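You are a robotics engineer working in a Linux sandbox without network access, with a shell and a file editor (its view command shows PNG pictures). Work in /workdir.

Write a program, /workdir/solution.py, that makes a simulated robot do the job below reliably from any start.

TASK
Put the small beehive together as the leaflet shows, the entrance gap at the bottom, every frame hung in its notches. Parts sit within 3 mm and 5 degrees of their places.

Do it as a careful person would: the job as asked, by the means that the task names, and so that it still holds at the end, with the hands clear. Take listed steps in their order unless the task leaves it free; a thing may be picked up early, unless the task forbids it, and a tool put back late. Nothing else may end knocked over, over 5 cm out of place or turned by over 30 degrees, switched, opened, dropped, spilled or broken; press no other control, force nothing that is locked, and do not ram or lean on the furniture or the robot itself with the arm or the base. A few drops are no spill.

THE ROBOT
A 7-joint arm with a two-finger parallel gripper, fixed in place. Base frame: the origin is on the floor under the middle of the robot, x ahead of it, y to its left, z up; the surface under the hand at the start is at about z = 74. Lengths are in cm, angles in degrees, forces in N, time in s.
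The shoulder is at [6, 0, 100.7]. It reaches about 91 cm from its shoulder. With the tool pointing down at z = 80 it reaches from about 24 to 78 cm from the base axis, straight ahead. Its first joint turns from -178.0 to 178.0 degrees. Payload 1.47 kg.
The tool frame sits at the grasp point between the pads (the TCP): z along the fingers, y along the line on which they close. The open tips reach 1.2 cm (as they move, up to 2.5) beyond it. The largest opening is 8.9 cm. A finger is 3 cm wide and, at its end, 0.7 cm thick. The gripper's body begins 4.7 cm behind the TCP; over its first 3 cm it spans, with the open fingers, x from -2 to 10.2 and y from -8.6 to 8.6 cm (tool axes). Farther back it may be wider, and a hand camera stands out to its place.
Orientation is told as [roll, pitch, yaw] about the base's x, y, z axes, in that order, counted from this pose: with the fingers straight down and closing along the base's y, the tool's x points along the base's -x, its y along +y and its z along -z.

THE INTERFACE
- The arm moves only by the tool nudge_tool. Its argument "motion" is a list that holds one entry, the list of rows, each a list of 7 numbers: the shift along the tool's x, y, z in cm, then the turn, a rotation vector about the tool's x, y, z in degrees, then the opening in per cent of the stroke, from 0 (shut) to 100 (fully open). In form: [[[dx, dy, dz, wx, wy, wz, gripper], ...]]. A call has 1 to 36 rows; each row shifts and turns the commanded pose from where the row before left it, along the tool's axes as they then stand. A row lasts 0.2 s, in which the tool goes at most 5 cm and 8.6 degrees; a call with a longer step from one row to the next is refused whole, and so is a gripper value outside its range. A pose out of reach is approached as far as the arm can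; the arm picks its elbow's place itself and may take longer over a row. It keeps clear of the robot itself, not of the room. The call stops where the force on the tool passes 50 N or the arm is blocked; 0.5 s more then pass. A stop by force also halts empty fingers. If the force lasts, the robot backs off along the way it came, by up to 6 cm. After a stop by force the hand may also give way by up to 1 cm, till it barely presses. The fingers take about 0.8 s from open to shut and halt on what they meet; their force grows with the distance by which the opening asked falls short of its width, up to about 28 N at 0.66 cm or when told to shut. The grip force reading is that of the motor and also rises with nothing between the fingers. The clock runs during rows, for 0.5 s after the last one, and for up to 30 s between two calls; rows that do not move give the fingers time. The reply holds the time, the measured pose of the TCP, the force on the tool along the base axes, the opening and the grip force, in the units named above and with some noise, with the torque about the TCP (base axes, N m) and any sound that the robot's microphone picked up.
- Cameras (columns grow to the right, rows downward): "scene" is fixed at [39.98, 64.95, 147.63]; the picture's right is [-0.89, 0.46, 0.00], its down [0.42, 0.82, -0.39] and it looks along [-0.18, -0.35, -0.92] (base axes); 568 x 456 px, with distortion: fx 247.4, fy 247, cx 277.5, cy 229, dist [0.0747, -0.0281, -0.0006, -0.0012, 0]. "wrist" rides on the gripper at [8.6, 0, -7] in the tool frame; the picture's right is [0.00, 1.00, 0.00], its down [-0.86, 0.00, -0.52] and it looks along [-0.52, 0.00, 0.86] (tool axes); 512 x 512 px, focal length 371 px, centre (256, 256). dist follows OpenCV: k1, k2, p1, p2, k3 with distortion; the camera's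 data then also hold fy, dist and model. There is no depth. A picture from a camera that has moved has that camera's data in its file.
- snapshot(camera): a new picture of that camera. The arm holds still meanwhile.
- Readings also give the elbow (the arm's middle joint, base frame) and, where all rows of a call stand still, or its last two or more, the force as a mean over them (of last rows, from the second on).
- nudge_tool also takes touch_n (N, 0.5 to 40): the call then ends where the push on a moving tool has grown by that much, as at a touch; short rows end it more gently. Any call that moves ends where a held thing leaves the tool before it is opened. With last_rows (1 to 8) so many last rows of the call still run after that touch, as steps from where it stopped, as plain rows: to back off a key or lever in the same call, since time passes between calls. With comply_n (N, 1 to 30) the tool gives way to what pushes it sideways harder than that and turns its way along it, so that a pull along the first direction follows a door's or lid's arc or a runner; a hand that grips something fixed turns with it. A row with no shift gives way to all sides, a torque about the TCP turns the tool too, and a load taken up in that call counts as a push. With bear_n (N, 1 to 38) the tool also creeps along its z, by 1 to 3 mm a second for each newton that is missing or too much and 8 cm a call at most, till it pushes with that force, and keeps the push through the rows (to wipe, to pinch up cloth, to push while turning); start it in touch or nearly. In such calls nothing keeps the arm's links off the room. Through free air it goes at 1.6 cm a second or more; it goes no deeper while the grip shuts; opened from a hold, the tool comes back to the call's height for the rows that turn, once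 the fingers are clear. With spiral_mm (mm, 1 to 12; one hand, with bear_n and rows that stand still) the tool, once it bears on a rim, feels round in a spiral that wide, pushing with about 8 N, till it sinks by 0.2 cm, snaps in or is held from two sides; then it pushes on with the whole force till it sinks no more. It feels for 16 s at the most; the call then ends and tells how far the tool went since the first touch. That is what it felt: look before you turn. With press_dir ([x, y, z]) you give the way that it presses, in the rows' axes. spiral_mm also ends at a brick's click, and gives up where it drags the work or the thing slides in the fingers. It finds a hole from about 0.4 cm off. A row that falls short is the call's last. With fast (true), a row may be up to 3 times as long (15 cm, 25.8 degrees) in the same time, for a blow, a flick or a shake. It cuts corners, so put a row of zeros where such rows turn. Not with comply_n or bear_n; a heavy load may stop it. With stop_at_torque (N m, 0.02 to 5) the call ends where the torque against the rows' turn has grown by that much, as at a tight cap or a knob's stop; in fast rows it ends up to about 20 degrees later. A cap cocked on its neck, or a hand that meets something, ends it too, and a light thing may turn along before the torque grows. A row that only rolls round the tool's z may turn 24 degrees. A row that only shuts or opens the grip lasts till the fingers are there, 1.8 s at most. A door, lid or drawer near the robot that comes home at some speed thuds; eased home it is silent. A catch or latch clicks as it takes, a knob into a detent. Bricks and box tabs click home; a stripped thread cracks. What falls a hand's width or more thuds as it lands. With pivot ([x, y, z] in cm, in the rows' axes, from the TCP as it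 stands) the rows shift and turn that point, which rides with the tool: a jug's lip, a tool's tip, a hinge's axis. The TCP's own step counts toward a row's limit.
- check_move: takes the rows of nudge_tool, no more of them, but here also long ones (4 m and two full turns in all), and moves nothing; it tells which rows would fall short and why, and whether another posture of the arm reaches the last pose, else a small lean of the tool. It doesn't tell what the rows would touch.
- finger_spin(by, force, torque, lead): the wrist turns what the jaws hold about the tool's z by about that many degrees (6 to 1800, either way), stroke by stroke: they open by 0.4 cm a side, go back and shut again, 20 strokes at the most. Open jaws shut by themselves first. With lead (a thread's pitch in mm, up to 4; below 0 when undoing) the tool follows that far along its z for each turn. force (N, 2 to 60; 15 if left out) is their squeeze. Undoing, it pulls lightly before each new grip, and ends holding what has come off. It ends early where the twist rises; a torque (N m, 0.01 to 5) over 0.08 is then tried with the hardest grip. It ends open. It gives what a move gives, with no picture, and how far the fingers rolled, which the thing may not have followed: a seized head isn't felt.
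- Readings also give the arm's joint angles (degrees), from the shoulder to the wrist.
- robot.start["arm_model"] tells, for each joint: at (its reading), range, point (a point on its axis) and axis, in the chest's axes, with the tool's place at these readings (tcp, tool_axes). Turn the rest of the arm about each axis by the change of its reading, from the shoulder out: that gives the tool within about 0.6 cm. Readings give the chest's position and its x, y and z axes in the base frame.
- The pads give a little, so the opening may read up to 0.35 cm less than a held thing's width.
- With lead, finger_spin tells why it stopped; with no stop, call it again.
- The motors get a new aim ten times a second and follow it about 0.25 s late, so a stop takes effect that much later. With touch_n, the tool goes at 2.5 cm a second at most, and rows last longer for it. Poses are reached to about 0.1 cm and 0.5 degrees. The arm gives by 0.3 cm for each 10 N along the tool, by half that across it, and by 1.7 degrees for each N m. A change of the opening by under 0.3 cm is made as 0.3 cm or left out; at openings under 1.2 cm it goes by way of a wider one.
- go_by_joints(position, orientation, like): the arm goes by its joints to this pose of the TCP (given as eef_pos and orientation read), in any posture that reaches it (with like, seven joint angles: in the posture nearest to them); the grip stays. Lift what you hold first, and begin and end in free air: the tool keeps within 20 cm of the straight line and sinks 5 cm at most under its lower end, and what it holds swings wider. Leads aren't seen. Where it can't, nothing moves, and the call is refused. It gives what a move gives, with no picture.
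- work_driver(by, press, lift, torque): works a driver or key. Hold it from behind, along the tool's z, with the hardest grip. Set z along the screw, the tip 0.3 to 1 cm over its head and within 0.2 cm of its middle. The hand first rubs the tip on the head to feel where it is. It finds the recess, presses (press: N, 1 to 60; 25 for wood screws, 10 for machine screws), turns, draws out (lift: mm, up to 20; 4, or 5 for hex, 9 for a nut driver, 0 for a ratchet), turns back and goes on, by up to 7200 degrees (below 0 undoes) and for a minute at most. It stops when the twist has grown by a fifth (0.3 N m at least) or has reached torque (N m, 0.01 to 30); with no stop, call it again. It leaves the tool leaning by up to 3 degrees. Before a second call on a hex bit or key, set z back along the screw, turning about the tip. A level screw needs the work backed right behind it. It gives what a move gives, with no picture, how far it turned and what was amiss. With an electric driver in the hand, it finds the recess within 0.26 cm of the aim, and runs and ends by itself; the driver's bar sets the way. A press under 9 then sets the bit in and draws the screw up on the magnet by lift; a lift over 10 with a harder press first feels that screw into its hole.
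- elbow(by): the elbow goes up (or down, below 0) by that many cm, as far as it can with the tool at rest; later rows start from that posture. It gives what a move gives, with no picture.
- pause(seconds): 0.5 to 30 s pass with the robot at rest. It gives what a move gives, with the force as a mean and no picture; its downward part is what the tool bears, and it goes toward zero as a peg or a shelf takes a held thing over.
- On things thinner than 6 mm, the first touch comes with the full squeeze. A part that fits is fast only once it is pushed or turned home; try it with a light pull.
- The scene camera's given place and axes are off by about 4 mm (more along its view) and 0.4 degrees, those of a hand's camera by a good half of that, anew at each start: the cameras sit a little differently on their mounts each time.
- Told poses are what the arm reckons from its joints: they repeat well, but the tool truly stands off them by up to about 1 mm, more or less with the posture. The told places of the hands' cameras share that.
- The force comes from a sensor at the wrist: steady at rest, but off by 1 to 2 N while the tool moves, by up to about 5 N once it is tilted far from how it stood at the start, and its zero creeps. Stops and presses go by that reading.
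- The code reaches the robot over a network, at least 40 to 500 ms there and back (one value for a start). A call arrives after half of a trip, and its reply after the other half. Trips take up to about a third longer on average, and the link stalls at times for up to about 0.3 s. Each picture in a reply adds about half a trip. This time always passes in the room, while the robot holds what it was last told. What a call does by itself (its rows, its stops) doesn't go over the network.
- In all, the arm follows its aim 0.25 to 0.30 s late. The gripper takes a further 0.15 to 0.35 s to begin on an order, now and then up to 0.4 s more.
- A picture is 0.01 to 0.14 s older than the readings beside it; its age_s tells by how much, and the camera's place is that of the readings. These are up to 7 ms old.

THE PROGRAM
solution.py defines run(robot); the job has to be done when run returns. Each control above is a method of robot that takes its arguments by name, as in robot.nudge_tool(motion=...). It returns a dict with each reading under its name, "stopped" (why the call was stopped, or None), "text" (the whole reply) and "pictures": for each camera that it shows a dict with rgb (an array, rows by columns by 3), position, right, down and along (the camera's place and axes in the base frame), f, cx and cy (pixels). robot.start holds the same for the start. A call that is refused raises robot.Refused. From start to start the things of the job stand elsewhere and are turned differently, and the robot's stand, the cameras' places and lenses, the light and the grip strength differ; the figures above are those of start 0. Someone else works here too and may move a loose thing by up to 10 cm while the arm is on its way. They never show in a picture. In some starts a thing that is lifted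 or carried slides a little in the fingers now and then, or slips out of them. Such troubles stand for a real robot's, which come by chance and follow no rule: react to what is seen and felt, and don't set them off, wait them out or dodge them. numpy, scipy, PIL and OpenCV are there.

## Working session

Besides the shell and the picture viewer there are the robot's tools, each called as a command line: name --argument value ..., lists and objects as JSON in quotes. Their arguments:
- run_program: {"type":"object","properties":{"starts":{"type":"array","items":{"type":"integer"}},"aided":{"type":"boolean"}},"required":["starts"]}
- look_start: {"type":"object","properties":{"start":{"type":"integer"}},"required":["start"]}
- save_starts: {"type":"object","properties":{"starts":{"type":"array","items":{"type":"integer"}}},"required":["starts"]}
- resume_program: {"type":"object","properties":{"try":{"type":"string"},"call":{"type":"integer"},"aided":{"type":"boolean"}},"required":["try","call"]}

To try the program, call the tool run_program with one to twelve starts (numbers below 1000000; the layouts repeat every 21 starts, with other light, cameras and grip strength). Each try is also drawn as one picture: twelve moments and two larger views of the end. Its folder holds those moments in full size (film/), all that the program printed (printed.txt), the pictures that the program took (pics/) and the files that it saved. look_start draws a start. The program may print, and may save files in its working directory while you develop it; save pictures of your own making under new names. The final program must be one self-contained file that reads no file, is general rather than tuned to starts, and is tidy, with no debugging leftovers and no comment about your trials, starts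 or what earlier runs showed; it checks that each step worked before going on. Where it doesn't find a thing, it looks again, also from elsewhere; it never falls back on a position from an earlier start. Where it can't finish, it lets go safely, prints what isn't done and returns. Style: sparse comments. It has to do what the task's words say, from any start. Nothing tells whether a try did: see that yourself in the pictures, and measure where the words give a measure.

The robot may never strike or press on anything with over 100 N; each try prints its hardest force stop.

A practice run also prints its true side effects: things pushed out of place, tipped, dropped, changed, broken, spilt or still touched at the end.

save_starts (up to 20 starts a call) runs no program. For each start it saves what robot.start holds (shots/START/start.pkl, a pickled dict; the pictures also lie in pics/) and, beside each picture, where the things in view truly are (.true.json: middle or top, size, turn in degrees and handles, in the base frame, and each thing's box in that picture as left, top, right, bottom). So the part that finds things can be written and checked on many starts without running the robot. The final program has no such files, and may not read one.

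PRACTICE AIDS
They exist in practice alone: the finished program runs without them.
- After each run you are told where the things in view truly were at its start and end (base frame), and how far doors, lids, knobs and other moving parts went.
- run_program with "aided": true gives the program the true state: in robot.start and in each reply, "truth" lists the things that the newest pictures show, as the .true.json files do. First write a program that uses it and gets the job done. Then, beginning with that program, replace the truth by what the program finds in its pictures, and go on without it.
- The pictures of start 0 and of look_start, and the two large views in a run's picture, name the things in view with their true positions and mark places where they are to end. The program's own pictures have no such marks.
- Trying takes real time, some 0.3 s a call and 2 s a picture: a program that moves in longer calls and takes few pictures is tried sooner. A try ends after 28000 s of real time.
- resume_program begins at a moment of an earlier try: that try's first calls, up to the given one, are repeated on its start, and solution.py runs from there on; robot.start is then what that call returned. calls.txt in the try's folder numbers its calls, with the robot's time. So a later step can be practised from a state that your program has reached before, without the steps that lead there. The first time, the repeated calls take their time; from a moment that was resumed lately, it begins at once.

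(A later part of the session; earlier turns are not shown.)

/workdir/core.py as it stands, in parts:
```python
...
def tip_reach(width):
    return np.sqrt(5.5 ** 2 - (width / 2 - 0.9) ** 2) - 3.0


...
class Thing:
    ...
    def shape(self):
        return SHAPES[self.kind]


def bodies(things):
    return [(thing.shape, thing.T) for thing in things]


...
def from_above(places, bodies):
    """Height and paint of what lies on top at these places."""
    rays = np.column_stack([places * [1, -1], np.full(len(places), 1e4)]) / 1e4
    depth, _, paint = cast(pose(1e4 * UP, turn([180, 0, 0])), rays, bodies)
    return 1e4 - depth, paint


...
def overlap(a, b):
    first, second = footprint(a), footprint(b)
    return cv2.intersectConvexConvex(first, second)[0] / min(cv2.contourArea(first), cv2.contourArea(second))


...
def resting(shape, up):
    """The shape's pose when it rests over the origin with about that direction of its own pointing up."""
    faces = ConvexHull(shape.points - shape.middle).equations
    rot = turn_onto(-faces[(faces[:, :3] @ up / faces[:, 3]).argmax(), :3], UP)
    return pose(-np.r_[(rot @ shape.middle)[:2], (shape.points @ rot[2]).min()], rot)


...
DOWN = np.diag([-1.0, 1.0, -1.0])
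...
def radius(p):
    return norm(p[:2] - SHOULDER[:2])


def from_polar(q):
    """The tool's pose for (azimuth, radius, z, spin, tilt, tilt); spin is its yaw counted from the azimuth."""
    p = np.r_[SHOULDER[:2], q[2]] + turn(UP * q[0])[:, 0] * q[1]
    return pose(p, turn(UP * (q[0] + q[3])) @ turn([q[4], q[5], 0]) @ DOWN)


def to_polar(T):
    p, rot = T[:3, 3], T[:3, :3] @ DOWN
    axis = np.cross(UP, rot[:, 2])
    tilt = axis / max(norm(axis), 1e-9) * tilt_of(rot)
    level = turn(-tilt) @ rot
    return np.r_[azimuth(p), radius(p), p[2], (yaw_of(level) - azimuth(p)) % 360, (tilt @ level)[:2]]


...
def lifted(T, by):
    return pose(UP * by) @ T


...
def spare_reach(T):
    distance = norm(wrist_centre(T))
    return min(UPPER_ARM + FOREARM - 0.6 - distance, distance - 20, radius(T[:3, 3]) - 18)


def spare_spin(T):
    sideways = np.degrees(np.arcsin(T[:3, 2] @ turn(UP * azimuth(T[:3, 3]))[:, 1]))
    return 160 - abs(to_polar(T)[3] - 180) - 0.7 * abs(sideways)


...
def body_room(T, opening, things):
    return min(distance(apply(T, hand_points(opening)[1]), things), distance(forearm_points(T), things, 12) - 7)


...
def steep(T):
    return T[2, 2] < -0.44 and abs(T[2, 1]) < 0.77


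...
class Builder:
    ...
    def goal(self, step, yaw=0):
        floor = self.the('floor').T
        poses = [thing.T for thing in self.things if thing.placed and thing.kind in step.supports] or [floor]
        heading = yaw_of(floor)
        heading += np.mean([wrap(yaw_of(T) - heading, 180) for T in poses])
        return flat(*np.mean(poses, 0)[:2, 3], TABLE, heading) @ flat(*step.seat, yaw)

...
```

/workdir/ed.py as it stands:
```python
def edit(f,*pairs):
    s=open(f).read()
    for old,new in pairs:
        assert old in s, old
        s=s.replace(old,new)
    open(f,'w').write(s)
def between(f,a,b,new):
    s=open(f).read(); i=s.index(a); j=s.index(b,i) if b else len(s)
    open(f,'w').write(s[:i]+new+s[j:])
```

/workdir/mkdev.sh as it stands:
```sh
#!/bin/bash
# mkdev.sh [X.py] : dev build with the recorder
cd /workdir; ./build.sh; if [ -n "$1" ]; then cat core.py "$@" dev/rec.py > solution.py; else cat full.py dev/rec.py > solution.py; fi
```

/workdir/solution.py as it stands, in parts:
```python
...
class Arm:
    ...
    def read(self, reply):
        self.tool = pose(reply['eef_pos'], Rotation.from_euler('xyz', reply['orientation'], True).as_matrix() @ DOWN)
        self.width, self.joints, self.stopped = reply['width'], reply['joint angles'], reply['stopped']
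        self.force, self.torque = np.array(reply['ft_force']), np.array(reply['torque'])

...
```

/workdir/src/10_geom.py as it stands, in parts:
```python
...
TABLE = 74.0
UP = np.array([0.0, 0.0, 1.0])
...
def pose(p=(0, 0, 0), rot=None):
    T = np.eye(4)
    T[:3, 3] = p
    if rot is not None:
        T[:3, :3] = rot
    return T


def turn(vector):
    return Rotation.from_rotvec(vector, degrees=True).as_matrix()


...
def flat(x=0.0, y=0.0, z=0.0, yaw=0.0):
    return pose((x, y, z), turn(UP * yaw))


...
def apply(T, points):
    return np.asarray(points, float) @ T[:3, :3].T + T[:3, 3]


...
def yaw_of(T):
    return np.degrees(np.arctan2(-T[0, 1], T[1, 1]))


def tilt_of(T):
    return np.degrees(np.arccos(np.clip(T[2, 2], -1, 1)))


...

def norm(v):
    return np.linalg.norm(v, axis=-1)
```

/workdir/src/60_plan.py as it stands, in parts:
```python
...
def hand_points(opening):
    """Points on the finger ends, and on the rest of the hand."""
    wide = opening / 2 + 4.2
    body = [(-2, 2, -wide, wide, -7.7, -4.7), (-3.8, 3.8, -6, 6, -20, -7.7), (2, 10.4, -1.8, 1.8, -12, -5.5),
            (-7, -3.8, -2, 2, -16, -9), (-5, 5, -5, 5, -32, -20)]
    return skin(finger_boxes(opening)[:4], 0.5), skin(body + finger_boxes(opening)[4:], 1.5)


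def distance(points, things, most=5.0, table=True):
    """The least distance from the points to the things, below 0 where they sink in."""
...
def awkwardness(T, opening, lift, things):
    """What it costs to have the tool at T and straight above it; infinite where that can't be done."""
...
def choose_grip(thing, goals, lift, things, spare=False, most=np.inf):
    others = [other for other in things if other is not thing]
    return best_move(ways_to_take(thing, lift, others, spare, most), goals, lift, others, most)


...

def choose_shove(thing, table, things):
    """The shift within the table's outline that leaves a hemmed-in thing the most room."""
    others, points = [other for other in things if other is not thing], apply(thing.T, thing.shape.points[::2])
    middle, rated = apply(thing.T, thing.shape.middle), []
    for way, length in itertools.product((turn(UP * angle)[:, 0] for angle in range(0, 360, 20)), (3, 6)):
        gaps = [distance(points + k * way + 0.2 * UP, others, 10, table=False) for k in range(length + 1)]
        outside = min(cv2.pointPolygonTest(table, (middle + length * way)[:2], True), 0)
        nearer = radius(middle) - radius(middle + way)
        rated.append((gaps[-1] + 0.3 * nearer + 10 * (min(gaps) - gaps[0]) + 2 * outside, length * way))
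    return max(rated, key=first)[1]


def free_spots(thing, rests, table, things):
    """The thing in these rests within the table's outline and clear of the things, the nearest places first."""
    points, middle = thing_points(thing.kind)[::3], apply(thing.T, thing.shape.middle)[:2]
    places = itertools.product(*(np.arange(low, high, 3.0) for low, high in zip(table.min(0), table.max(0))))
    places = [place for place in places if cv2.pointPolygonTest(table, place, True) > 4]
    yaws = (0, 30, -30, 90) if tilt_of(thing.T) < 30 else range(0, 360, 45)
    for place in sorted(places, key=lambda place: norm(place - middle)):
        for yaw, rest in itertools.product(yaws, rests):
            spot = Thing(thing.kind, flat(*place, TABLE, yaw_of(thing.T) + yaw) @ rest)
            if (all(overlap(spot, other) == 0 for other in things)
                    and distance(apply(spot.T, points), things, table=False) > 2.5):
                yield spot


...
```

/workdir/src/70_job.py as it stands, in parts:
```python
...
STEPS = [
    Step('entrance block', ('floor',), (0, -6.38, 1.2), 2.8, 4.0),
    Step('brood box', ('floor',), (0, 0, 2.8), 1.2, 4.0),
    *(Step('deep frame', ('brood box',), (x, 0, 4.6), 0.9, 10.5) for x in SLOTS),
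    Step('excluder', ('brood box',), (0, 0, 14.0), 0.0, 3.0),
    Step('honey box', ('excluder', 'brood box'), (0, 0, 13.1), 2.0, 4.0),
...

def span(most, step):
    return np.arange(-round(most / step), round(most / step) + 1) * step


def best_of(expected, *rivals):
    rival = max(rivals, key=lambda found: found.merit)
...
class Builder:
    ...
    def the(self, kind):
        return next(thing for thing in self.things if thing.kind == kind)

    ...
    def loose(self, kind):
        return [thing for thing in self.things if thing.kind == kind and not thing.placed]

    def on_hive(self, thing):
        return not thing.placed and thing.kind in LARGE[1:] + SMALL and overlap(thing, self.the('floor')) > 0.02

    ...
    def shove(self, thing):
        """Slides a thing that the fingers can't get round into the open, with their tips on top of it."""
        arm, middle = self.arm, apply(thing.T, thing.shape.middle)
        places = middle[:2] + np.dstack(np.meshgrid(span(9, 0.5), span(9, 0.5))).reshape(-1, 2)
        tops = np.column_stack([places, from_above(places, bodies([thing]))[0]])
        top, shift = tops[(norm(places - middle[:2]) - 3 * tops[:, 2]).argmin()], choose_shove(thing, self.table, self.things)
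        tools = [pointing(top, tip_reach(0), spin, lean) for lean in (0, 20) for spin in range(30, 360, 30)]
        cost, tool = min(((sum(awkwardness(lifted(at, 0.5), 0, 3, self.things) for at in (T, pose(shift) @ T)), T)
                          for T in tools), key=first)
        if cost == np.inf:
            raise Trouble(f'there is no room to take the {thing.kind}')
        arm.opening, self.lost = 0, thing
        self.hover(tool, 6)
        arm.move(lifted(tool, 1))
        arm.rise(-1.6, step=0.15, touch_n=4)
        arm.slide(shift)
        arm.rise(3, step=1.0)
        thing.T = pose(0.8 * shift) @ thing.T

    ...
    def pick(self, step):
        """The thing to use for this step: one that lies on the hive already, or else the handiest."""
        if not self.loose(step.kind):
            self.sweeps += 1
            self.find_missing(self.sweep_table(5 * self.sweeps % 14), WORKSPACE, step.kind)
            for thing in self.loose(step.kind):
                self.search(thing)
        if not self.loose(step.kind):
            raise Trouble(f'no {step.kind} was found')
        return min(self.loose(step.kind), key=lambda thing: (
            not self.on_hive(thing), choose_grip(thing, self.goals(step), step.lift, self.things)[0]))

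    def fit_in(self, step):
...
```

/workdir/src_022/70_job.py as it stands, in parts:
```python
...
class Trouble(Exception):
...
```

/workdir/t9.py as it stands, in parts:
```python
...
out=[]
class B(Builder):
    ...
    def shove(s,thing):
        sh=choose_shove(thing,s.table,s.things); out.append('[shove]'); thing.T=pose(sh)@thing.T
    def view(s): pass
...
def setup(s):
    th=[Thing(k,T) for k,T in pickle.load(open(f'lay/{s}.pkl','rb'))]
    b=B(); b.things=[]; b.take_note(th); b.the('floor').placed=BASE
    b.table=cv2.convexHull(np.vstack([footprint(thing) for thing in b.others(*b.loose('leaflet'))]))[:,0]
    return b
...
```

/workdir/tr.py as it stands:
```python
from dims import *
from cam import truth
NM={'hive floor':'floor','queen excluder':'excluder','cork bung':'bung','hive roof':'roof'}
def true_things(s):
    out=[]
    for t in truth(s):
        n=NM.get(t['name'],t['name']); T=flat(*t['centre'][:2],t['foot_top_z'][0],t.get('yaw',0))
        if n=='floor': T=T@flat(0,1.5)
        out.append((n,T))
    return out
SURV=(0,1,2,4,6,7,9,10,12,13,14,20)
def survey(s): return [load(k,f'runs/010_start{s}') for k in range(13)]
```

```bash
cd /workdir && cp -r src src_028 && python - <<'E'
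from ed import *
between('src/60_plan.py','def choose_shove','def free_spots','''def choose_shove(thing, table, things):
    """The shut fingers on top of a hemmed-in thing, and the shift within the table's outline that frees it most."""
    others, points = [other for other in things if other is not thing], apply(thing.T, thing.shape.points[::2])
    middle, shifts = apply(thing.T, thing.shape.middle), []
    for way, length in itertools.product((turn(UP * angle)[:, 0] for angle in range(0, 360, 20)), (3, 6, 9)):
        gaps = [distance(points + k * way + 0.2 * UP, others, 10, table=False) for k in range(length + 1)]
        outside = min(cv2.pointPolygonTest(table, (middle + length * way)[:2], True), 0)
        nearer = radius(middle) - radius(middle + way)
        gain = gaps[-1] + 0.3 * nearer + 0.05 * length + 10 * (min(gaps) - gaps[0]) + 2 * outside
        shifts.append((gain, length * way))
    shift = max(shifts, key=first)[1]
    places = middle[:2] + np.dstack(np.meshgrid(span(9, 0.5), span(9, 0.5))).reshape(-1, 2)
    tops = np.column_stack([places, from_above(places, bodies([thing]))[0]])
    best = (np.inf, None)
    for ahead, yaw, lean in itertools.product((0, 4), range(0, 360, 30), (0, -20, 20, -35, 35)):
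        top = tops[(norm(places - (middle + ahead * shift / norm(shift))[:2]) - 3 * tops[:, 2]).argmin()]
        tool = flat(*top, yaw) @ pose(rot=turn([0, lean, 0]) @ DOWN) @ pose((1.6 * np.sign(lean), 0, -tip_reach(0)))
        cost = ahead + abs(lean) / 8 + sum(awkwardness(pose(k * shift + 0.5 * UP) @ tool, 0, 3, things) for k in (0, 0.5, 1))
        best = min(best, (cost, tool), key=first)
    return best[1], shift


''')
between('src/70_job.py','        arm, middle = self.arm, apply(thing.T, thing.shape.middle)\n        places','        arm.opening, self.lost = 0, thing','''        arm, (tool, shift) = self.arm, choose_shove(thing, self.table, self.things)
        if tool is None:
            raise Trouble(f'there is no room to take the {thing.kind}')
''')
edit('src/70_job.py',('''def span(most, step):
    return np.arange(-round(most / step), round(most / step) + 1) * step


''',''),
('''        """The thing to use for this step: one that lies on the hive already, or else the handiest."""''','''        """The thing to use for this step: one that lies on the hive already, one that fell, or else the handiest."""'''),
('''            not self.on_hive(thing), choose_grip(''','''            not self.on_hive(thing), tilt_of(thing.T) < 3, choose_grip('''))
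edit('src/10_geom.py',('def norm(v):','''def span(most, step):
    return np.arange(-round(most / step), round(most / step) + 1) * step


def norm(v):'''))
edit('t9.py',("sh=choose_shove(thing,s.table,s.things); out.append('[shove]');","tool,sh=choose_shove(thing,s.table,s.things); out.append('[shove%s]'%('' if tool is not None else ' NO'));\n        if tool is None: raise Trouble('x')\n       "))
E
./build.sh; cat > t26.py <<'E'
from t9 import *
b=setup(16); th=b.loose('entrance block')[0]; fl=b.the('floor').T
th.T=flat(50.25,-29.34,TABLE,yaw_of(fl))@resting(th.shape,-UP)
print(distance(apply(th.T,th.shape.points),b.others(th),table=False))
tool,sh=choose_shove(th,b.table,b.things); print(sh, tool is not None and (to_polar(tool).round(), apply(tool,hand_points(0)[0])[:,2].min(), apply(tool,hand_points(0)[0])[apply(tool,hand_points(0)[0])[:,2].argmin()]))
for _ in range(5):
    try: b.fit_in(STEPS[0]); break
    except Trouble as e: pass
print(out)
E
python t26.py
```

```text
0.03644558881420146
[-9.00000000e+00  1.10218212e-15  0.00000000e+00] False
['[shove NO]', '[shove NO]', '[shove NO]', '[shove NO]', '[shove NO]']
```

```bash
cd /workdir && cat > t26.py <<'E'
from t9 import *
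import collections
def why(T,opening,lift,things):
    if not steep(T): return 'steep'
    if spare_spin(T)<0: return 'spin'
    if min(spare_reach(T), spare_reach(lifted(T, lift)))<0: return 'reach'
    for t in things:
        if distance(apply(T, hand_points(opening)[0]), [t])<0.03: return 'tips '+t.kind
        if distance(apply(T, hand_points(opening)[1]), [t])<0.4: return 'body '+t.kind
    if body_room(T,opening,things)<0.4: return 'forearm'
    return 'ok'
b=setup(16); th=b.loose('entrance block')[0]; fl=b.the('floor').T
th.T=flat(50.25,-29.34,TABLE,yaw_of(fl))@resting(th.shape,-UP)
for t in b.things: print(t.kind,t.T[:3,3].round(1),round(yaw_of(t.T)),round(distance(apply(th.T,th.shape.points),[t],20,table=False),1))
middle=apply(th.T,th.shape.middle); shift=np.array([-9.,0,0])
places = middle[:2] + np.dstack(np.meshgrid(span(9, 0.5), span(9, 0.5))).reshape(-1, 2)
tops = np.column_stack([places, from_above(places, bodies([th]))[0]])
c=collections.Counter()
for ahead, yaw, lean in itertools.product((0, 4), range(0, 360, 30), (0, -20, 20, -35, 35)):
        top = tops[(norm(places - (middle + ahead * shift / norm(shift))[:2]) - 3 * tops[:, 2]).argmin()]
        tool = flat(*top, yaw) @ pose(rot=turn([0, lean, 0]) @ DOWN) @ pose((1.6 * np.sign(lean), 0, -tip_reach(0)))
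        c[(ahead,lean,tuple(why(pose(k*shift+.5*UP)@tool,0,3,b.things) for k in (0,1)))]+=1
print(top)
for k in c.items(): print(k)
E
python t26.py
```

```text
leaflet [ 69.6 -17.8  74.8] -87 11.9
roof [ 57.4 -63.5  74. ] 11 20
excluder [37.8 29.3 74. ] 77 20
crown board [ 34.4 -61.6  74. ] 86 20
floor [ 54.9 -17.4  74. ] 2 0.7
honey box [ 52.1 -40.1  74. ] 90 0.0
brood box [52.   2.7 74. ] 94 20
bung [54.7 21.9 74. ] 0 20
entrance block [ 50.2 -29.3  76.7] 2 -0.0
shallow frame [ 32.1 -33.1  74.6] 91 5.0
shallow frame [ 32.2 -36.6  74.6] 90 7.2
shallow frame [ 32.4 -46.8  74.6] 91 16.3
shallow frame [ 32.3 -43.3  74.6] 91 13.0
deep frame [30.8 -9.  74.6] 82 19.6
deep frame [32.3  1.  74.6] 82 20
deep frame [32.8  4.4 74.6] 82 20
shallow frame [ 32.2 -40.   74.6] 91 10.0
deep frame [31.3 -5.7 74.6] 82 20
deep frame [31.8 -2.4 74.6] 82 20
rack [ 32.1 -33.1  74. ] 91 5.1
rack [ 32.2 -36.6  74. ] 90 6.2
rack [ 32.4 -46.8  74. ] 91 14.6
rack [ 32.3 -43.3  74. ] 91 11.4
rack [30.8 -9.  74. ] 82 17.9
rack [32.3  1.  74. ] 82 20
rack [32.8  4.4 74. ] 82 20
rack [ 32.2 -40.   74. ] 91 8.6
rack [31.3 -5.7 74. ] 82 20
rack [31.8 -2.4 74. ] 82 20
[ 46.25 -29.34  76.7 ]
((0, 0, ('body honey box', 'ok')), 2)
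((0, -20, ('body honey box', 'ok')), 2)
((0, 20, ('body honey box', 'ok')), 3)
((0, -35, ('body honey box', 'ok')), 1)
((0, 35, ('body honey box', 'ok')), 2)
((0, 0, ('tips honey box', 'ok')), 8)
((0, -20, ('tips honey box', 'ok')), 5)
((0, 20, ('tips honey box', 'ok')), 7)
((0, -35, ('tips honey box', 'body shallow frame')), 3)
((0, 35, ('tips honey box', 'body honey box')), 1)
((0, 35, ('tips honey box', 'ok')), 6)
((0, -20, ('tips honey box', 'body honey box')), 2)
((0, -35, ('tips honey box', 'body honey box')), 3)
((0, -20, ('body honey box', 'body honey box')), 1)
((0, -35, ('body honey box', 'body honey box')), 1)
((0, 35, ('tips honey box', 'body shallow frame')), 1)
((0, -35, ('tips honey box', 'ok')), 2)
((0, 0, ('tips honey box', 'spin')), 1)
((0, -20, ('spin', 'spin')), 2)
((0, 20, ('spin', 'spin')), 2)
((0, -35, ('spin', 'spin')), 2)
((0, 35, ('spin', 'spin')), 2)
((0, 0, ('spin', 'spin')), 1)
((4, 0, ('body honey box', 'ok')), 2)
((4, -20, ('body honey box', 'ok')), 2)
((4, 20, ('body honey box', 'ok')), 3)
((4, -35, ('body honey box', 'ok')), 1)
((4, 35, ('body honey box', 'ok')), 2)
((4, 0, ('tips honey box', 'ok')), 8)
((4, -20, ('tips honey box', 'body shallow frame')), 1)
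((4, 20, ('tips honey box', 'ok')), 6)
((4, -35, ('tips honey box', 'body shallow frame')), 3)
((4, 35, ('tips honey box', 'ok')), 6)
((4, -20, ('tips honey box', 'ok')), 4)
((4, -20, ('tips honey box', 'body honey box')), 2)
((4, -35, ('tips honey box', 'body honey box')), 2)
((4, -20, ('body honey box', 'body honey box')), 1)
((4, -35, ('body honey box', 'body honey box')), 1)
((4, 20, ('tips honey box', 'body shallow frame')), 1)
((4, -35, ('tips honey box', 'ok')), 3)
((4, 35, ('tips honey box', 'body shallow frame')), 2)
((4, 0, ('tips honey box', 'spin')), 1)
((4, -20, ('spin', 'spin')), 2)
((4, 20, ('spin', 'spin')), 2)
((4, -35, ('spin', 'spin')), 2)
((4, 35, ('spin', 'spin')), 2)
((4, 0, ('spin', 'spin')), 1)
```

```bash
cd /workdir && python - <<'E'
from ed import *
edit('src/60_plan.py',('itertools.product((0, 4), range(0, 360, 30), (0, -20, 20, -35, 35))','itertools.product((0, 4, 7), range(0, 360, 30), (0, -20, 20, -35, 35))'))
E
./build.sh; cat > t26.py <<'E'
from t9 import *
b=setup(16); th=b.loose('entrance block')[0]; fl=b.the('floor').T
th.T=flat(50.25,-29.34,TABLE,yaw_of(fl))@resting(th.shape,-UP)
tool,sh=choose_shove(th,b.table,b.things); print(sh, tool is not None and (to_polar(tool).round(), apply(tool,hand_points(0)[0])[:,2].min(), apply(tool,hand_points(0)[0])[apply(tool,hand_points(0)[0])[:,2].argmin()]))
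for _ in range(5):
    try: b.fit_in(STEPS[0]); break
    except Trouble as e: pass
print(out)
E
python t26.py
cat > t27.py <<'E'
# block dropped anywhere along its way: how often does the ladder succeed?
from t9 import *
rng=np.random.default_rng(int(sys.argv[1])); kind=sys.argv[2]
ups={'entrance block':[(0,1,0),(0,-1,0),(0,0,-1),(0,0,1)],'bung':[(0,0,-1),(1,0,0),(0,0,1)]}.get(kind,[(0,0,1)])
for s in map(int,sys.argv[3:]):
    for n in range(3):
        up=ups[rng.integers(len(ups))]
        b=setup(s); step=[st for st in STEPS if st.kind==kind][-1]
        for st in STEPS[:STEPS.index(step)]:
            t=b.loose(st.kind)[0]; t.T=b.goal(st); t.placed=st
        th=b.loose(kind)[0]; qa=to_polar(th.T@pose(rot=DOWN)); qb=to_polar(b.goal(step)@pose(rot=DOWN)); y0=yaw_of(th.T)
        for _ in range(500):
            p=from_polar(qa+(qb-qa)*rng.random())[:2,3]+rng.normal(size=2)*4
            th.T=flat(*p,TABLE,rng.random()*360)@resting(th.shape,np.array(up))
            if distance(apply(th.T,th.shape.points),b.others(th),table=False)>0.05 and not b.on_hive(th) and not any(overlap(th,o)>.9 for o in b.others(th)): break
        out.clear(); t0=time.time()
        for _ in range(5):
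            try: b.fit_in(step); break
            except Trouble as e: pass
        else: out.append('FAIL')
        print(s,up,'r%.0f'%radius(np.r_[p,0]),'%.0fs'%(time.time()-t0),' '.join(out),flush=True)
E
(timeout 550 python t27.py 1 'entrance block' 0 1 2 3 4 5 6 7 8 9 10 > o1.txt &  timeout 550 python t27.py 1 'entrance block' 11 12 13 14 15 16 17 18 19 20 > o2.txt; wait); cat o1.txt o2.txt | cut -c1-170
```

```text
[-9.00000000e+00  1.10218212e-15  0.00000000e+00] (array([-38.,  47.,  80., 128.,   0.,  35.]), np.float64(76.67132117818318), array([ 43.95      , -29.2990424 ,  76.67132118]))
['[shove]', '[entr 18S>L0 d11 upz]', '[entr 23L45S>L45 d4 upx]', '[entr 18L60>L30 d8 upz]', '2']
Still running in the background as job /tmp/bash_jobs.1000/7c21d4226d38 (pid 9840).
```

```bash
cd /workdir && cat o1.txt o2.txt | sed 's/entr //g' | cut -c1-130
```

```text
0 (0, -1, 0) r43 27s [24L30S>L60 d3 upx] [22L60>L30 d5 upz] 1
0 (0, 0, -1) r41 28s [17L45S>L45 d4 upx] [12L60>L30 d8 upz] 1
0 (0, 0, 1) r42 0s 1
1 (0, -1, 0) r44 29s [19L45S>L45 d2 upx] [11L60>L30 d7 upz] 1
1 (0, 1, 0) r40 32s [29L45S>L45 d2 upx] [20L60>L30 d2 upz] 1
1 (0, 0, -1) r44 33s [22L30S>L60 d1 upx] [25L60>L30 d5 upz] 1
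2 (0, 0, 1) r33 0s 0
2 (0, 0, -1) r29 24s [25L30S>L60 d2 upx] [10L60>L30 d2 upz] 2L15
2 (0, 1, 0) r30 32s [20L30S>L60 d4 upx] [8L60>L30 d5 upz] 0
3 (0, 0, -1) r31 37s [18L45S>L45 d7 upx] [10L60>L30 d58 upz] 1
3 (0, 0, -1) r30 43s [23L30S>L60 d10 upx] [10L60>L30 d58 upz] 1
3 (0, 0, -1) r27 62s [25L30S>L60 d11 upx] [11L60>L30 d58 upz] 1
4 (0, 1, 0) r29 37s [21L30S>L60 d13 upx] [17L60>L30 d3 upz] 1
4 (0, -1, 0) r41 32s [21L30S>L60 d2 upx] [16L60>L30 d2 upz] 1
4 (0, -1, 0) r33 31s [22L30S>L60 d10 upx] [12L60>L30 d4 upz] 1
5 (0, 0, 1) r38 1s 1
5 (0, 0, 1) r44 0s 0
5 (0, 0, 1) r40 0s 1
6 (0, 1, 0) r36 43s [24L30S>L60 d2 upx] [15L60>L30 d5 upz] 1
6 (0, 1, 0) r38 30s [22L30S>L60 d3 upx] [11L60>L30 d3 upz] 1
11 (0, -1, 0) r33 29s [25L30S>L60 d4 upx] [11L60>L30 d4 upz] 1
11 (0, 0, -1) r34 30s [20L45S>L45 d3 upx] [13L60>L30 d2 upz] 1
11 (0, 1, 0) r37 35s [25L30S>L60 d2 upx] [14L60>L30 d6 upz] 1
12 (0, -1, 0) r40 45s [30L30S>L60 d6 upx] [12L60>L30 d10 upz] 0
12 (0, 0, 1) r39 0s 1
12 (0, 0, 1) r47 0s 20L15
13 (0, 1, 0) r38 31s [24L30S>L60 d1 upx] [15L60>L30 d1 upz] 1
13 (0, 1, 0) r37 32s [24L30S>L60 d5 upx] [17L60>L30 d4 upz] 1
13 (0, 0, 1) r45 0s 4L15
14 (0, 1, 0) r25 37s [22L30S>L60 d2 upx] [11L60>L30 d27 upz] 1
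14 (0, -1, 0) r20 36s [27L30S>L60 d9 upx] [8L60>L30 d30 upz] 1
14 (0, 0, 1) r23 2s [shove] [shove] [shove] 5L15
15 (0, 0, -1) r28 48s [23L30S>L60 d1 upx] [10L60>L30 d34 upz] 1
15 (0, 0, 1) r30 0s 4L15
15 (0, 0, -1) r19 43s [23L45S>L45 d11 upx] [16L60>L30 d32 upz] 0
16 (0, 1, 0) r35 46s [28L30S>L60 d3 upx] [23L60>L30 d4 upz] 2
16 (0, -1, 0) r32 89s [22L30S>L60 d42 upx] [20L60>L30 d46 upz] 2
```

```bash
cd /workdir && ./mkdev.sh && python -c "import ast;ast.parse(open('solution.py').read())" && timeout 400 python t9.py 0 7 16
```

```text
0 24s 1 1 3 2 2 2 1 1 2 3 2 2 0 4L20 1 2 [drag 11 c6] [drag 11 c4] 3L15
7 25s 1 [bung 7L15>L15 d29 upz] 1 3 2 0 2 1 1 1 3 2 0 2 2L10 1 3L15 [drag 11 c11] [drag 11 c4] 2
16 23s 2 1 4 4 4 4 2L10 0 0 3 3 1 3 1 0 0 [drag 11 c5] 2L15
```

run_program --starts '[36,37,38,40,41,42,43,44,45,46,47,48]'

```text
start 36: the program ran to its end; ended at 1675 s after 838 calls; force stops 0; side effects: none; picture: runs/029_start36/film.png
truly, at the start (base frame, cm): hive floor middle [44.4, -14.8, 76.0], turned -175.0 degrees; entrance block middle [25.3, -16.4, 75.4], turned -93.0 degrees; brood box middle [56.9, 10.1, 79.6], turned 54.0 degrees; deep frame middle [33.7, 14.4, 79.2], turned -87.0 degrees; deep frame middle [33.8, 11.0, 79.2], turned -87.0 degrees; deep frame middle [34.0, 7.6, 79.2], turned -87.0 degrees; deep frame middle [34.2, 4.2, 79.2], turned -87.0 degrees; deep frame middle [34.3, 0.8, 79.2], turned -87.0 degrees; queen excluder middle [34.6, 36.0, 74.5], turned -7.0 degrees; honey box middle [56.8, -37.6, 78.2], turned -86.0 degrees; shallow frame middle [33.5, -29.2, 77.4], turned -95.0 degrees; shallow frame middle [33.2, -32.6, 77.4], turned -95.0 degrees; shallow frame middle [32.9, -36.0, 77.4],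 turned -95.0 degrees; shallow frame middle [32.7, -39.4, 77.4], turned -95.0 degrees; shallow frame middle [32.4, -42.8, 77.4], turned -95.0 degrees; crown board middle [34.4, -57.9, 74.5], turned -99.0 degrees
truly, at the end (base frame, cm): hive floor middle [44.4, -14.9, 76.0], turned -175.0 degrees; brood box middle [44.6, -16.4, 82.4], turned 5.0 degrees; honey box middle [44.7, -16.4, 91.3], turned 5.0 degrees; crown board middle [44.8, -16.4, 96.1], turned 5.0 degrees; hive roof middle [62.0, -62.2, 77.0], turned -91.0 degrees; frame holder middle [32.9, -36.0, 75.1], turned -95.0 degrees
Stopped: there was no room to take the roof. Not put in place: roof

start 37: the program ran to its end; ended at 1068 s after 634 calls; force stops 0; side effects: none; picture: runs/029_start37/film.png
truly, at the start (base frame, cm): hive floor middle [55.1, -18.8, 76.0], turned 2.0 degrees; entrance block middle [34.4, -21.9, 75.4], turned 21.0 degrees; brood box middle [52.1, 2.8, 79.6], turned -86.0 degrees; deep frame middle [32.9, 4.5, 79.2], turned -98.0 degrees; deep frame middle [32.4, 1.1, 79.2], turned -98.0 degrees; deep frame middle [31.9, -2.2, 79.2], turned -98.0 degrees; deep frame middle [31.4, -5.6, 79.2], turned -98.0 degrees; deep frame middle [30.9, -9.0, 79.2], turned -98.0 degrees; queen excluder middle [37.9, 29.5, 74.5], turned -103.0 degrees; honey box middle [52.3, -40.1, 78.2], turned -90.0 degrees; shallow frame middle [32.2, -33.1, 77.4], turned -89.0 degrees; shallow frame middle [32.3, -36.5, 77.4], turned -89.0 degrees; shallow frame middle [32.4, -39.9, 77.4], turned -89.0 degrees; shallow frame middle [32.4, -43.3, 77.4], turned -89.0 degrees; shallow frame middle [32.5, -46.7, 77.4], turned -89.0 degrees; crown board middle [34.5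, -61.6, 74.5], turned -94.0 degrees
truly, at the end (base frame, cm): hive floor middle [55.1, -18.8, 76.0], turned 2.0 degrees; brood box middle [55.0, -17.3, 82.4], turned 2.0 degrees; honey box middle [54.9, -17.3, 91.3], turned 2.0 degrees; hive roof middle [54.9, -17.2, 97.7], turned 2.0 degrees; leaflet middle [79.5, -17.1, 87.3], turned -87.0 degrees
The hive is put together.

start 38: the program ran to its end; ended at 1053 s after 632 calls; force stops 0; side effects: none; picture: runs/029_start38/film.png
truly, at the start (base frame, cm): hive floor middle [50.5, 36.8, 76.0], turned -38.0 degrees; entrance block middle [38.8, 29.7, 75.4], turned 140.0 degrees; brood box middle [39.4, 61.6, 79.6], turned -54.0 degrees; deep frame middle [20.9, 48.0, 79.2], turned -51.0 degrees; deep frame middle [23.1, 45.4, 79.2], turned -51.0 degrees; deep frame middle [25.3, 42.7, 79.2], turned -51.0 degrees; deep frame middle [27.4, 40.1, 79.2], turned -51.0 degrees; deep frame middle [29.6, 37.5, 79.2], turned -51.0 degrees; queen excluder middle [11.0, 65.0, 74.5], turned 34.0 degrees; honey box middle [74.2, 26.5, 78.2], turned -139.0 degrees; shallow frame middle [50.3, 15.0, 77.4], turned -38.0 degrees; shallow frame middle [53.0, 12.9, 77.4], turned -38.0 degrees; shallow frame middle [55.6, 10.8, 77.4], turned -38.0 degrees; shallow frame middle [58.3, 8.7, 77.4], turned -38.0 degrees; shallow frame middle [61.0, 6.6, 77.4], turned -38.0 degrees; crown board middle [72.3, -3.8, 74.5], turned -37.0 degrees
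truly, at the end (base frame, cm): brood box middle [51.4, 38.1, 82.4], turned 143.0 degrees; honey box middle [51.4, 38.2, 91.3], turned -37.0 degrees; hive roof middle [51.5, 38.2, 97.7], turned -37.0 degrees; leaflet middle [71.4, 60.2, 87.3], turned -46.0 degrees
The hive is put together.

start 40: the program ran to its end; ended at 1238 s after 783 calls; force stops 0; side effects: none; picture: runs/029_start40/film.png
truly, at the start (base frame, cm): hive floor middle [45.9, 34.5, 76.0], turned -57.0 degrees; entrance block middle [30.7, 26.1, 75.4], turned -37.0 degrees; brood box middle [37.9, 59.4, 79.6], turned -40.0 degrees; deep frame middle [14.1, 46.2, 79.2], turned -41.0 degrees; deep frame middle [16.7, 44.0, 79.2], turned -41.0 degrees; deep frame middle [19.2, 41.8, 79.2], turned -41.0 degrees; deep frame middle [21.8, 39.5, 79.2], turned -41.0 degrees; deep frame middle [24.3, 37.3, 79.2], turned -41.0 degrees; queen excluder middle [5.9, 58.1, 74.5], turned -41.0 degrees; honey box middle [68.9, 24.0, 78.2], turned -128.0 degrees; shallow frame middle [48.3, 16.1, 77.4], turned -49.0 degrees; shallow frame middle [50.5, 13.5, 77.4], turned -49.0 degrees; shallow frame middle [52.7, 10.9, 77.4], turned -49.0 degrees; shallow frame middle [54.9, 8.3, 77.4], turned -49.0 degrees; shallow frame middle [57.1, 5.8, 77.4], turned -49.0 degrees; crown board middle [73.0, -4.7, 74.5], turned 147.0 degrees
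truly, at the end (base frame, cm): hive floor middle [46.1, 34.6, 76.0], turned -57.0 degrees; brood box middle [47.3, 35.5, 82.4], turned -57.0 degrees; honey box middle [47.3, 35.6, 91.3], turned -57.0 degrees; hive roof middle [47.3, 35.6, 97.7], turned -57.0 degrees; leaflet middle [72.7, 54.4, 87.3], turned -44.0 degrees
The hive is put together.

start 41: the program ran to its end; ended at 996 s after 636 calls; force stops 0; side effects: none; picture: runs/029_start41/film.png
truly, at the start (base frame, cm): hive floor middle [59.3, -18.9, 76.0], turned -76.0 degrees; entrance block middle [37.7, -18.0, 75.4], turned 147.0 degrees; brood box middle [69.8, 8.3, 79.6], turned -78.0 degrees; deep frame middle [38.0, 9.4, 79.2], turned -78.0 degrees; deep frame middle [38.7, 6.1, 79.2], turned -78.0 degrees; deep frame middle [39.4, 2.8, 79.2], turned -78.0 degrees; deep frame middle [40.1, -0.6, 79.2], turned -78.0 degrees; deep frame middle [40.8, -3.9, 79.2], turned -78.0 degrees; queen excluder middle [48.9, 23.5, 74.5], turned 86.0 degrees; honey box middle [64.5, -42.6, 78.2], turned -99.0 degrees; shallow frame middle [37.8, -41.4, 77.4], turned -76.0 degrees; shallow frame middle [38.6, -44.7, 77.4], turned -76.0 degrees; shallow frame middle [39.5, -48.0, 77.4], turned -76.0 degrees; shallow frame middle [40.3, -51.3, 77.4], turned -76.0 degrees; shallow frame middle [41.2, -54.6, 77.4], turned -76.0 degrees; crown board middle [40.1, -71.5, 74.5], turned -90.0 degrees
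truly, at the end (base frame, cm): hive floor middle [59.4, -18.9, 76.0], turned -76.0 degrees; brood box middle [60.9, -18.5, 82.4], turned -76.0 degrees; honey box middle [60.9, -18.4, 91.3], turned -76.0 degrees; hive roof middle [61.0, -18.5, 97.7], turned -76.0 degrees; leaflet middle [85.9, -27.0, 87.3], turned -90.0 degrees
The hive is put together.

start 42: the program ran to its end; ended at 1075 s after 673 calls; force stops 0; side effects: none; picture: runs/029_start42/film.png
truly, at the start (base frame, cm): hive floor middle [51.4, 34.1, 76.0], turned -41.0 degrees; entrance block middle [43.6, 18.7, 75.4], turned -8.0 degrees; brood box middle [42.3, 56.6, 79.6], turned -38.0 degrees; deep frame middle [25.1, 48.7, 79.2], turned -48.0 degrees; deep frame middle [27.4, 46.2, 79.2], turned -48.0 degrees; deep frame middle [29.7, 43.7, 79.2], turned -48.0 degrees; deep frame middle [31.9, 41.1, 79.2], turned -48.0 degrees; deep frame middle [34.2, 38.6, 79.2], turned -48.0 degrees; queen excluder middle [10.5, 59.9, 74.5], turned 49.0 degrees; honey box middle [73.0, 23.5, 78.2], turned -48.0 degrees; shallow frame middle [55.9, 15.4, 77.4], turned -46.0 degrees; shallow frame middle [58.2, 12.9, 77.4], turned -46.0 degrees; shallow frame middle [60.6, 10.4, 77.4], turned -46.0 degrees; shallow frame middle [62.9, 8.0, 77.4], turned -46.0 degrees; shallow frame middle [65.2, 5.5, 77.4], turned -46.0 degrees; crown board middle [76.7, -7.6, 74.5], turned 133.0 degrees
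truly, at the end (base frame, cm): hive floor middle [51.4, 34.2, 76.0], turned -40.0 degrees; brood box middle [52.4, 35.4, 82.4], turned -40.0 degrees; honey box middle [52.4, 35.4, 91.3], turned -40.0 degrees; hive roof middle [52.4, 35.5, 97.7], turned -40.0 degrees; leaflet middle [70.4, 61.6, 87.3], turned -48.0 degrees; frame holder middle [29.7, 43.7, 75.1], turned -48.0 degrees
The hive is put together.

start 43: the program ran to its end; ended at 1131 s after 607 calls; force stops 0; side effects: none; picture: runs/029_start43/film.png
truly, at the start (base frame, cm): hive floor middle [49.3, 44.3, 76.0], turned 161.0 degrees; entrance block middle [31.8, 28.6, 75.4], turned 24.0 degrees; brood box middle [29.0, 63.9, 79.6], turned 38.0 degrees; deep frame middle [15.5, 45.1, 79.2], turned -49.0 degrees; deep frame middle [17.7, 42.5, 79.2], turned -49.0 degrees; deep frame middle [19.9, 39.9, 79.2], turned -49.0 degrees; deep frame middle [22.2, 37.4, 79.2], turned -49.0 degrees; deep frame middle [24.4, 34.8, 79.2], turned -49.0 degrees; queen excluder middle [3.3, 57.9, 74.5], turned -43.0 degrees; honey box middle [66.5, 26.5, 78.2], turned -53.0 degrees; shallow frame middle [50.3, 12.3, 77.4], turned -35.0 degrees; shallow frame middle [42.3, 16.1, 76.8], turned -28.0 degrees; shallow frame middle [55.9, 8.4, 77.4], turned -35.0 degrees; shallow frame middle [58.7, 6.5, 77.4], turned -35.0 degrees; shallow frame middle [61.5, 4.6, 77.4], turned -35.0 degrees; crown board middle [73.1, -4.4, 74.5], turned 134.0 degrees
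truly, at the end (base frame, cm): hive floor middle [49.3, 44.2, 76.0], turned 161.0 degrees; brood box middle [48.9, 42.8, 82.4], turned -19.0 degrees; honey box middle [49.0, 42.9, 91.3], turned -19.0 degrees; hive roof middle [49.0, 42.9, 97.7], turned 161.0 degrees; leaflet middle [71.2, 55.6, 87.3], turned -46.0 degrees
The hive is put together.

start 44: the program ran to its end; ended at 1003 s after 645 calls; force stops 0; side effects: none; picture: runs/029_start44/film.png
truly, at the start (base frame, cm): hive floor middle [53.7, -12.5, 76.0], turned -7.0 degrees; entrance block middle [32.5, -11.1, 75.4], turned -120.0 degrees; brood box middle [55.5, 10.9, 79.6], turned -101.0 degrees; deep frame middle [31.1, 15.0, 79.2], turned -77.0 degrees; deep frame middle [31.9, 11.7, 79.2], turned -77.0 degrees; deep frame middle [32.7, 8.4, 79.2], turned -77.0 degrees; deep frame middle [33.5, 5.1, 79.2], turned -77.0 degrees; deep frame middle [34.3, 1.8, 79.2], turned -77.0 degrees; queen excluder middle [34.4, 35.8, 74.5], turned -170.0 degrees; honey box middle [59.0, -35.2, 78.2], turned -88.0 degrees; shallow frame middle [33.9, -30.6, 77.4], turned -95.0 degrees; shallow frame middle [33.7, -34.0, 77.4], turned -95.0 degrees; shallow frame middle [33.4, -37.4, 77.4], turned -95.0 degrees; shallow frame middle [33.1, -40.8, 77.4], turned -95.0 degrees; shallow frame middle [32.9, -44.2, 77.4], turned -95.0 degrees; crown board middle [35.1, -59.5, 74.5], turned -107.0 degrees
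truly, at the end (base frame, cm): hive floor middle [53.8, -12.5, 76.0], turned -7.0 degrees; brood box middle [53.9, -11.1, 82.4], turned 173.0 degrees; honey box middle [53.9, -11.1, 91.3], turned -7.0 degrees; hive roof middle [53.9, -11.2, 97.7], turned 173.0 degrees; leaflet middle [79.1, -16.3, 87.3], turned -91.0 degrees
The hive is put together.

start 45: the program ran to its end; ended at 1029 s after 622 calls; force stops 0; side effects: none; picture: runs/029_start45/film.png
truly, at the start (base frame, cm): hive floor middle [46.5, -11.7, 76.0], turned -93.0 degrees; entrance block middle [32.3, -16.3, 75.4], turned -103.0 degrees; brood box middle [59.5, 9.5, 79.6], turned -90.0 degrees; deep frame middle [40.3, 18.8, 79.2], turned -96.0 degrees; deep frame middle [39.9, 15.4, 79.2], turned -96.0 degrees; deep frame middle [39.5, 12.1, 79.2], turned -96.0 degrees; deep frame middle [39.2, 8.7, 79.2], turned -96.0 degrees; deep frame middle [38.8, 5.3, 79.2], turned -96.0 degrees; queen excluder middle [42.4, 34.7, 74.5], turned 61.0 degrees; honey box middle [58.4, -35.9, 78.2], turned -89.0 degrees; shallow frame middle [41.7, -31.0, 77.4], turned -109.0 degrees; shallow frame middle [40.6, -34.2, 77.4], turned -109.0 degrees; shallow frame middle [39.4, -37.5, 77.4], turned -109.0 degrees; shallow frame middle [38.3, -40.7, 77.4], turned -109.0 degrees; shallow frame middle [37.2, -43.9, 77.4], turned -109.0 degrees; crown board middle [39.6, -61.4, 74.5], turned -87.0 degrees
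truly, at the end (base frame, cm): hive floor middle [46.6, -11.7, 76.0], turned -93.0 degrees; brood box middle [48.2, -11.7, 82.4], turned 87.0 degrees; honey box middle [48.2, -11.7, 91.3], turned -93.0 degrees; hive roof middle [48.3, -11.7, 97.7], turned -93.0 degrees
The hive is put together.

start 46: the program ran to its end; ended at 1302 s after 812 calls; force stops 0; side effects: none; picture: runs/029_start46/film.png
truly, at the start (base frame, cm): hive floor middle [49.8, 36.5, 76.0], turned -42.0 degrees; entrance block middle [32.7, 23.5, 75.4], turned -47.0 degrees; brood box middle [38.4, 58.4, 79.6], turned -129.0 degrees; deep frame middle [19.6, 50.2, 79.2], turned -47.0 degrees; deep frame middle [21.9, 47.8, 79.2], turned -47.0 degrees; deep frame middle [24.3, 45.3, 79.2], turned -47.0 degrees; deep frame middle [26.6, 42.8, 79.2], turned -47.0 degrees; deep frame middle [28.9, 40.3, 79.2], turned -47.0 degrees; queen excluder middle [7.4, 65.5, 74.5], turned -44.0 degrees; honey box middle [73.2, 26.8, 78.2], turned -49.0 degrees; shallow frame middle [53.4, 17.2, 77.4], turned -36.0 degrees; shallow frame middle [56.1, 15.2, 77.4], turned -36.0 degrees; shallow frame middle [58.9, 13.2, 77.4], turned -36.0 degrees; shallow frame middle [61.6, 11.2, 77.4], turned -36.0 degrees; shallow frame middle [64.4, 9.2, 77.4], turned -36.0 degrees; crown board middle [72.5, -2.5, 74.5], turned -45.0 degrees
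truly, at the end (base frame, cm): hive floor middle [49.9, 36.5, 76.0], turned -42.0 degrees; brood box middle [50.8, 37.6, 82.4], turned 138.0 degrees; honey box middle [50.8, 37.7, 91.3], turned -42.0 degrees; crown board middle [50.7, 37.7, 96.1], turned -42.0 degrees; cork bung middle [50.8, 37.7, 96.8], turned 49.0 degrees; hive roof middle [89.0, 8.5, 77.0], turned -53.0 degrees
Stopped: there is no room to take the bung. Not put in place: bung, roof

start 47: the program ran to its end; ended at 1329 s after 779 calls; force stops 0; side effects: none; picture: runs/029_start47/film.png
truly, at the start (base frame, cm): hive floor middle [56.6, -16.4, 76.0], turned -88.0 degrees; entrance block middle [39.7, -21.9, 75.4], turned 101.0 degrees; brood box middle [64.8, 7.5, 79.6], turned -87.0 degrees; deep frame middle [37.0, 12.9, 79.2], turned -69.0 degrees; deep frame middle [38.2, 9.7, 79.2], turned -69.0 degrees; deep frame middle [39.4, 6.5, 79.2], turned -69.0 degrees; deep frame middle [40.7, 3.4, 79.2], turned -69.0 degrees; deep frame middle [41.9, 0.2, 79.2], turned -69.0 degrees; queen excluder middle [37.7, 30.2, 74.5], turned 80.0 degrees; honey box middle [62.3, -41.8, 78.2], turned 82.0 degrees; shallow frame middle [40.0, -33.2, 77.4], turned -92.0 degrees; shallow frame middle [39.9, -36.6, 77.4], turned -92.0 degrees; shallow frame middle [39.8, -40.0, 77.4], turned -92.0 degrees; shallow frame middle [39.7, -43.4, 77.4], turned -92.0 degrees; shallow frame middle [39.6, -46.8, 77.4], turned -92.0 degrees; crown board middle [40.3, -64.1, 74.5], turned 80.0 degrees
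truly, at the end (base frame, cm): hive floor middle [56.7, -16.4, 76.0], turned -88.0 degrees; brood box middle [58.2, -16.3, 82.4], turned 92.0 degrees; honey box middle [58.2, -16.2, 91.3], turned 92.0 degrees; hive roof middle [58.2, -16.3, 97.7], turned -88.0 degrees; leaflet middle [84.4, -25.5, 87.3], turned -90.0 degrees
The hive is put together.

start 48: the program ran to its end; ended at 1153 s after 666 calls; force stops 0; side effects: none; picture: runs/029_start48/film.png
truly, at the start (base frame, cm): hive floor middle [49.3, 32.1, 76.0], turned -48.0 degrees; entrance block middle [36.2, 20.6, 75.4], turned -21.0 degrees; brood box middle [34.9, 53.1, 79.6], turned -47.0 degrees; deep frame middle [17.9, 40.9, 79.2], turned -33.0 degrees; deep frame middle [20.8, 39.1, 79.2], turned -33.0 degrees; deep frame middle [23.6, 37.2, 79.2], turned -33.0 degrees; deep frame middle [26.5, 35.4, 79.2], turned -33.0 degrees; deep frame middle [29.3, 33.5, 79.2], turned -33.0 degrees; queen excluder middle [8.3, 53.2, 74.5], turned -48.0 degrees; honey box middle [74.5, 22.8, 78.2], turned -32.0 degrees; shallow frame middle [55.0, 14.2, 77.4], turned -74.0 degrees; shallow frame middle [55.9, 11.0, 77.4], turned -74.0 degrees; shallow frame middle [56.9, 7.7, 77.4], turned -74.0 degrees; shallow frame middle [57.8, 4.5, 77.4], turned -74.0 degrees; shallow frame middle [58.8, 1.2, 77.4], turned -74.0 degrees; crown board middle [74.2, -11.9, 74.5], turned -130.0 degrees
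truly, at the end (base frame, cm): hive floor middle [49.4, 32.2, 76.0], turned -48.0 degrees; brood box middle [50.5, 33.3, 82.4], turned 132.0 degrees; honey box middle [50.5, 33.4, 91.3], turned -48.0 degrees; hive roof middle [50.6, 33.3, 97.7], turned -48.0 degrees; leaflet middle [76.3, 52.2, 87.3], turned -45.0 degrees
The hive is put together.
```

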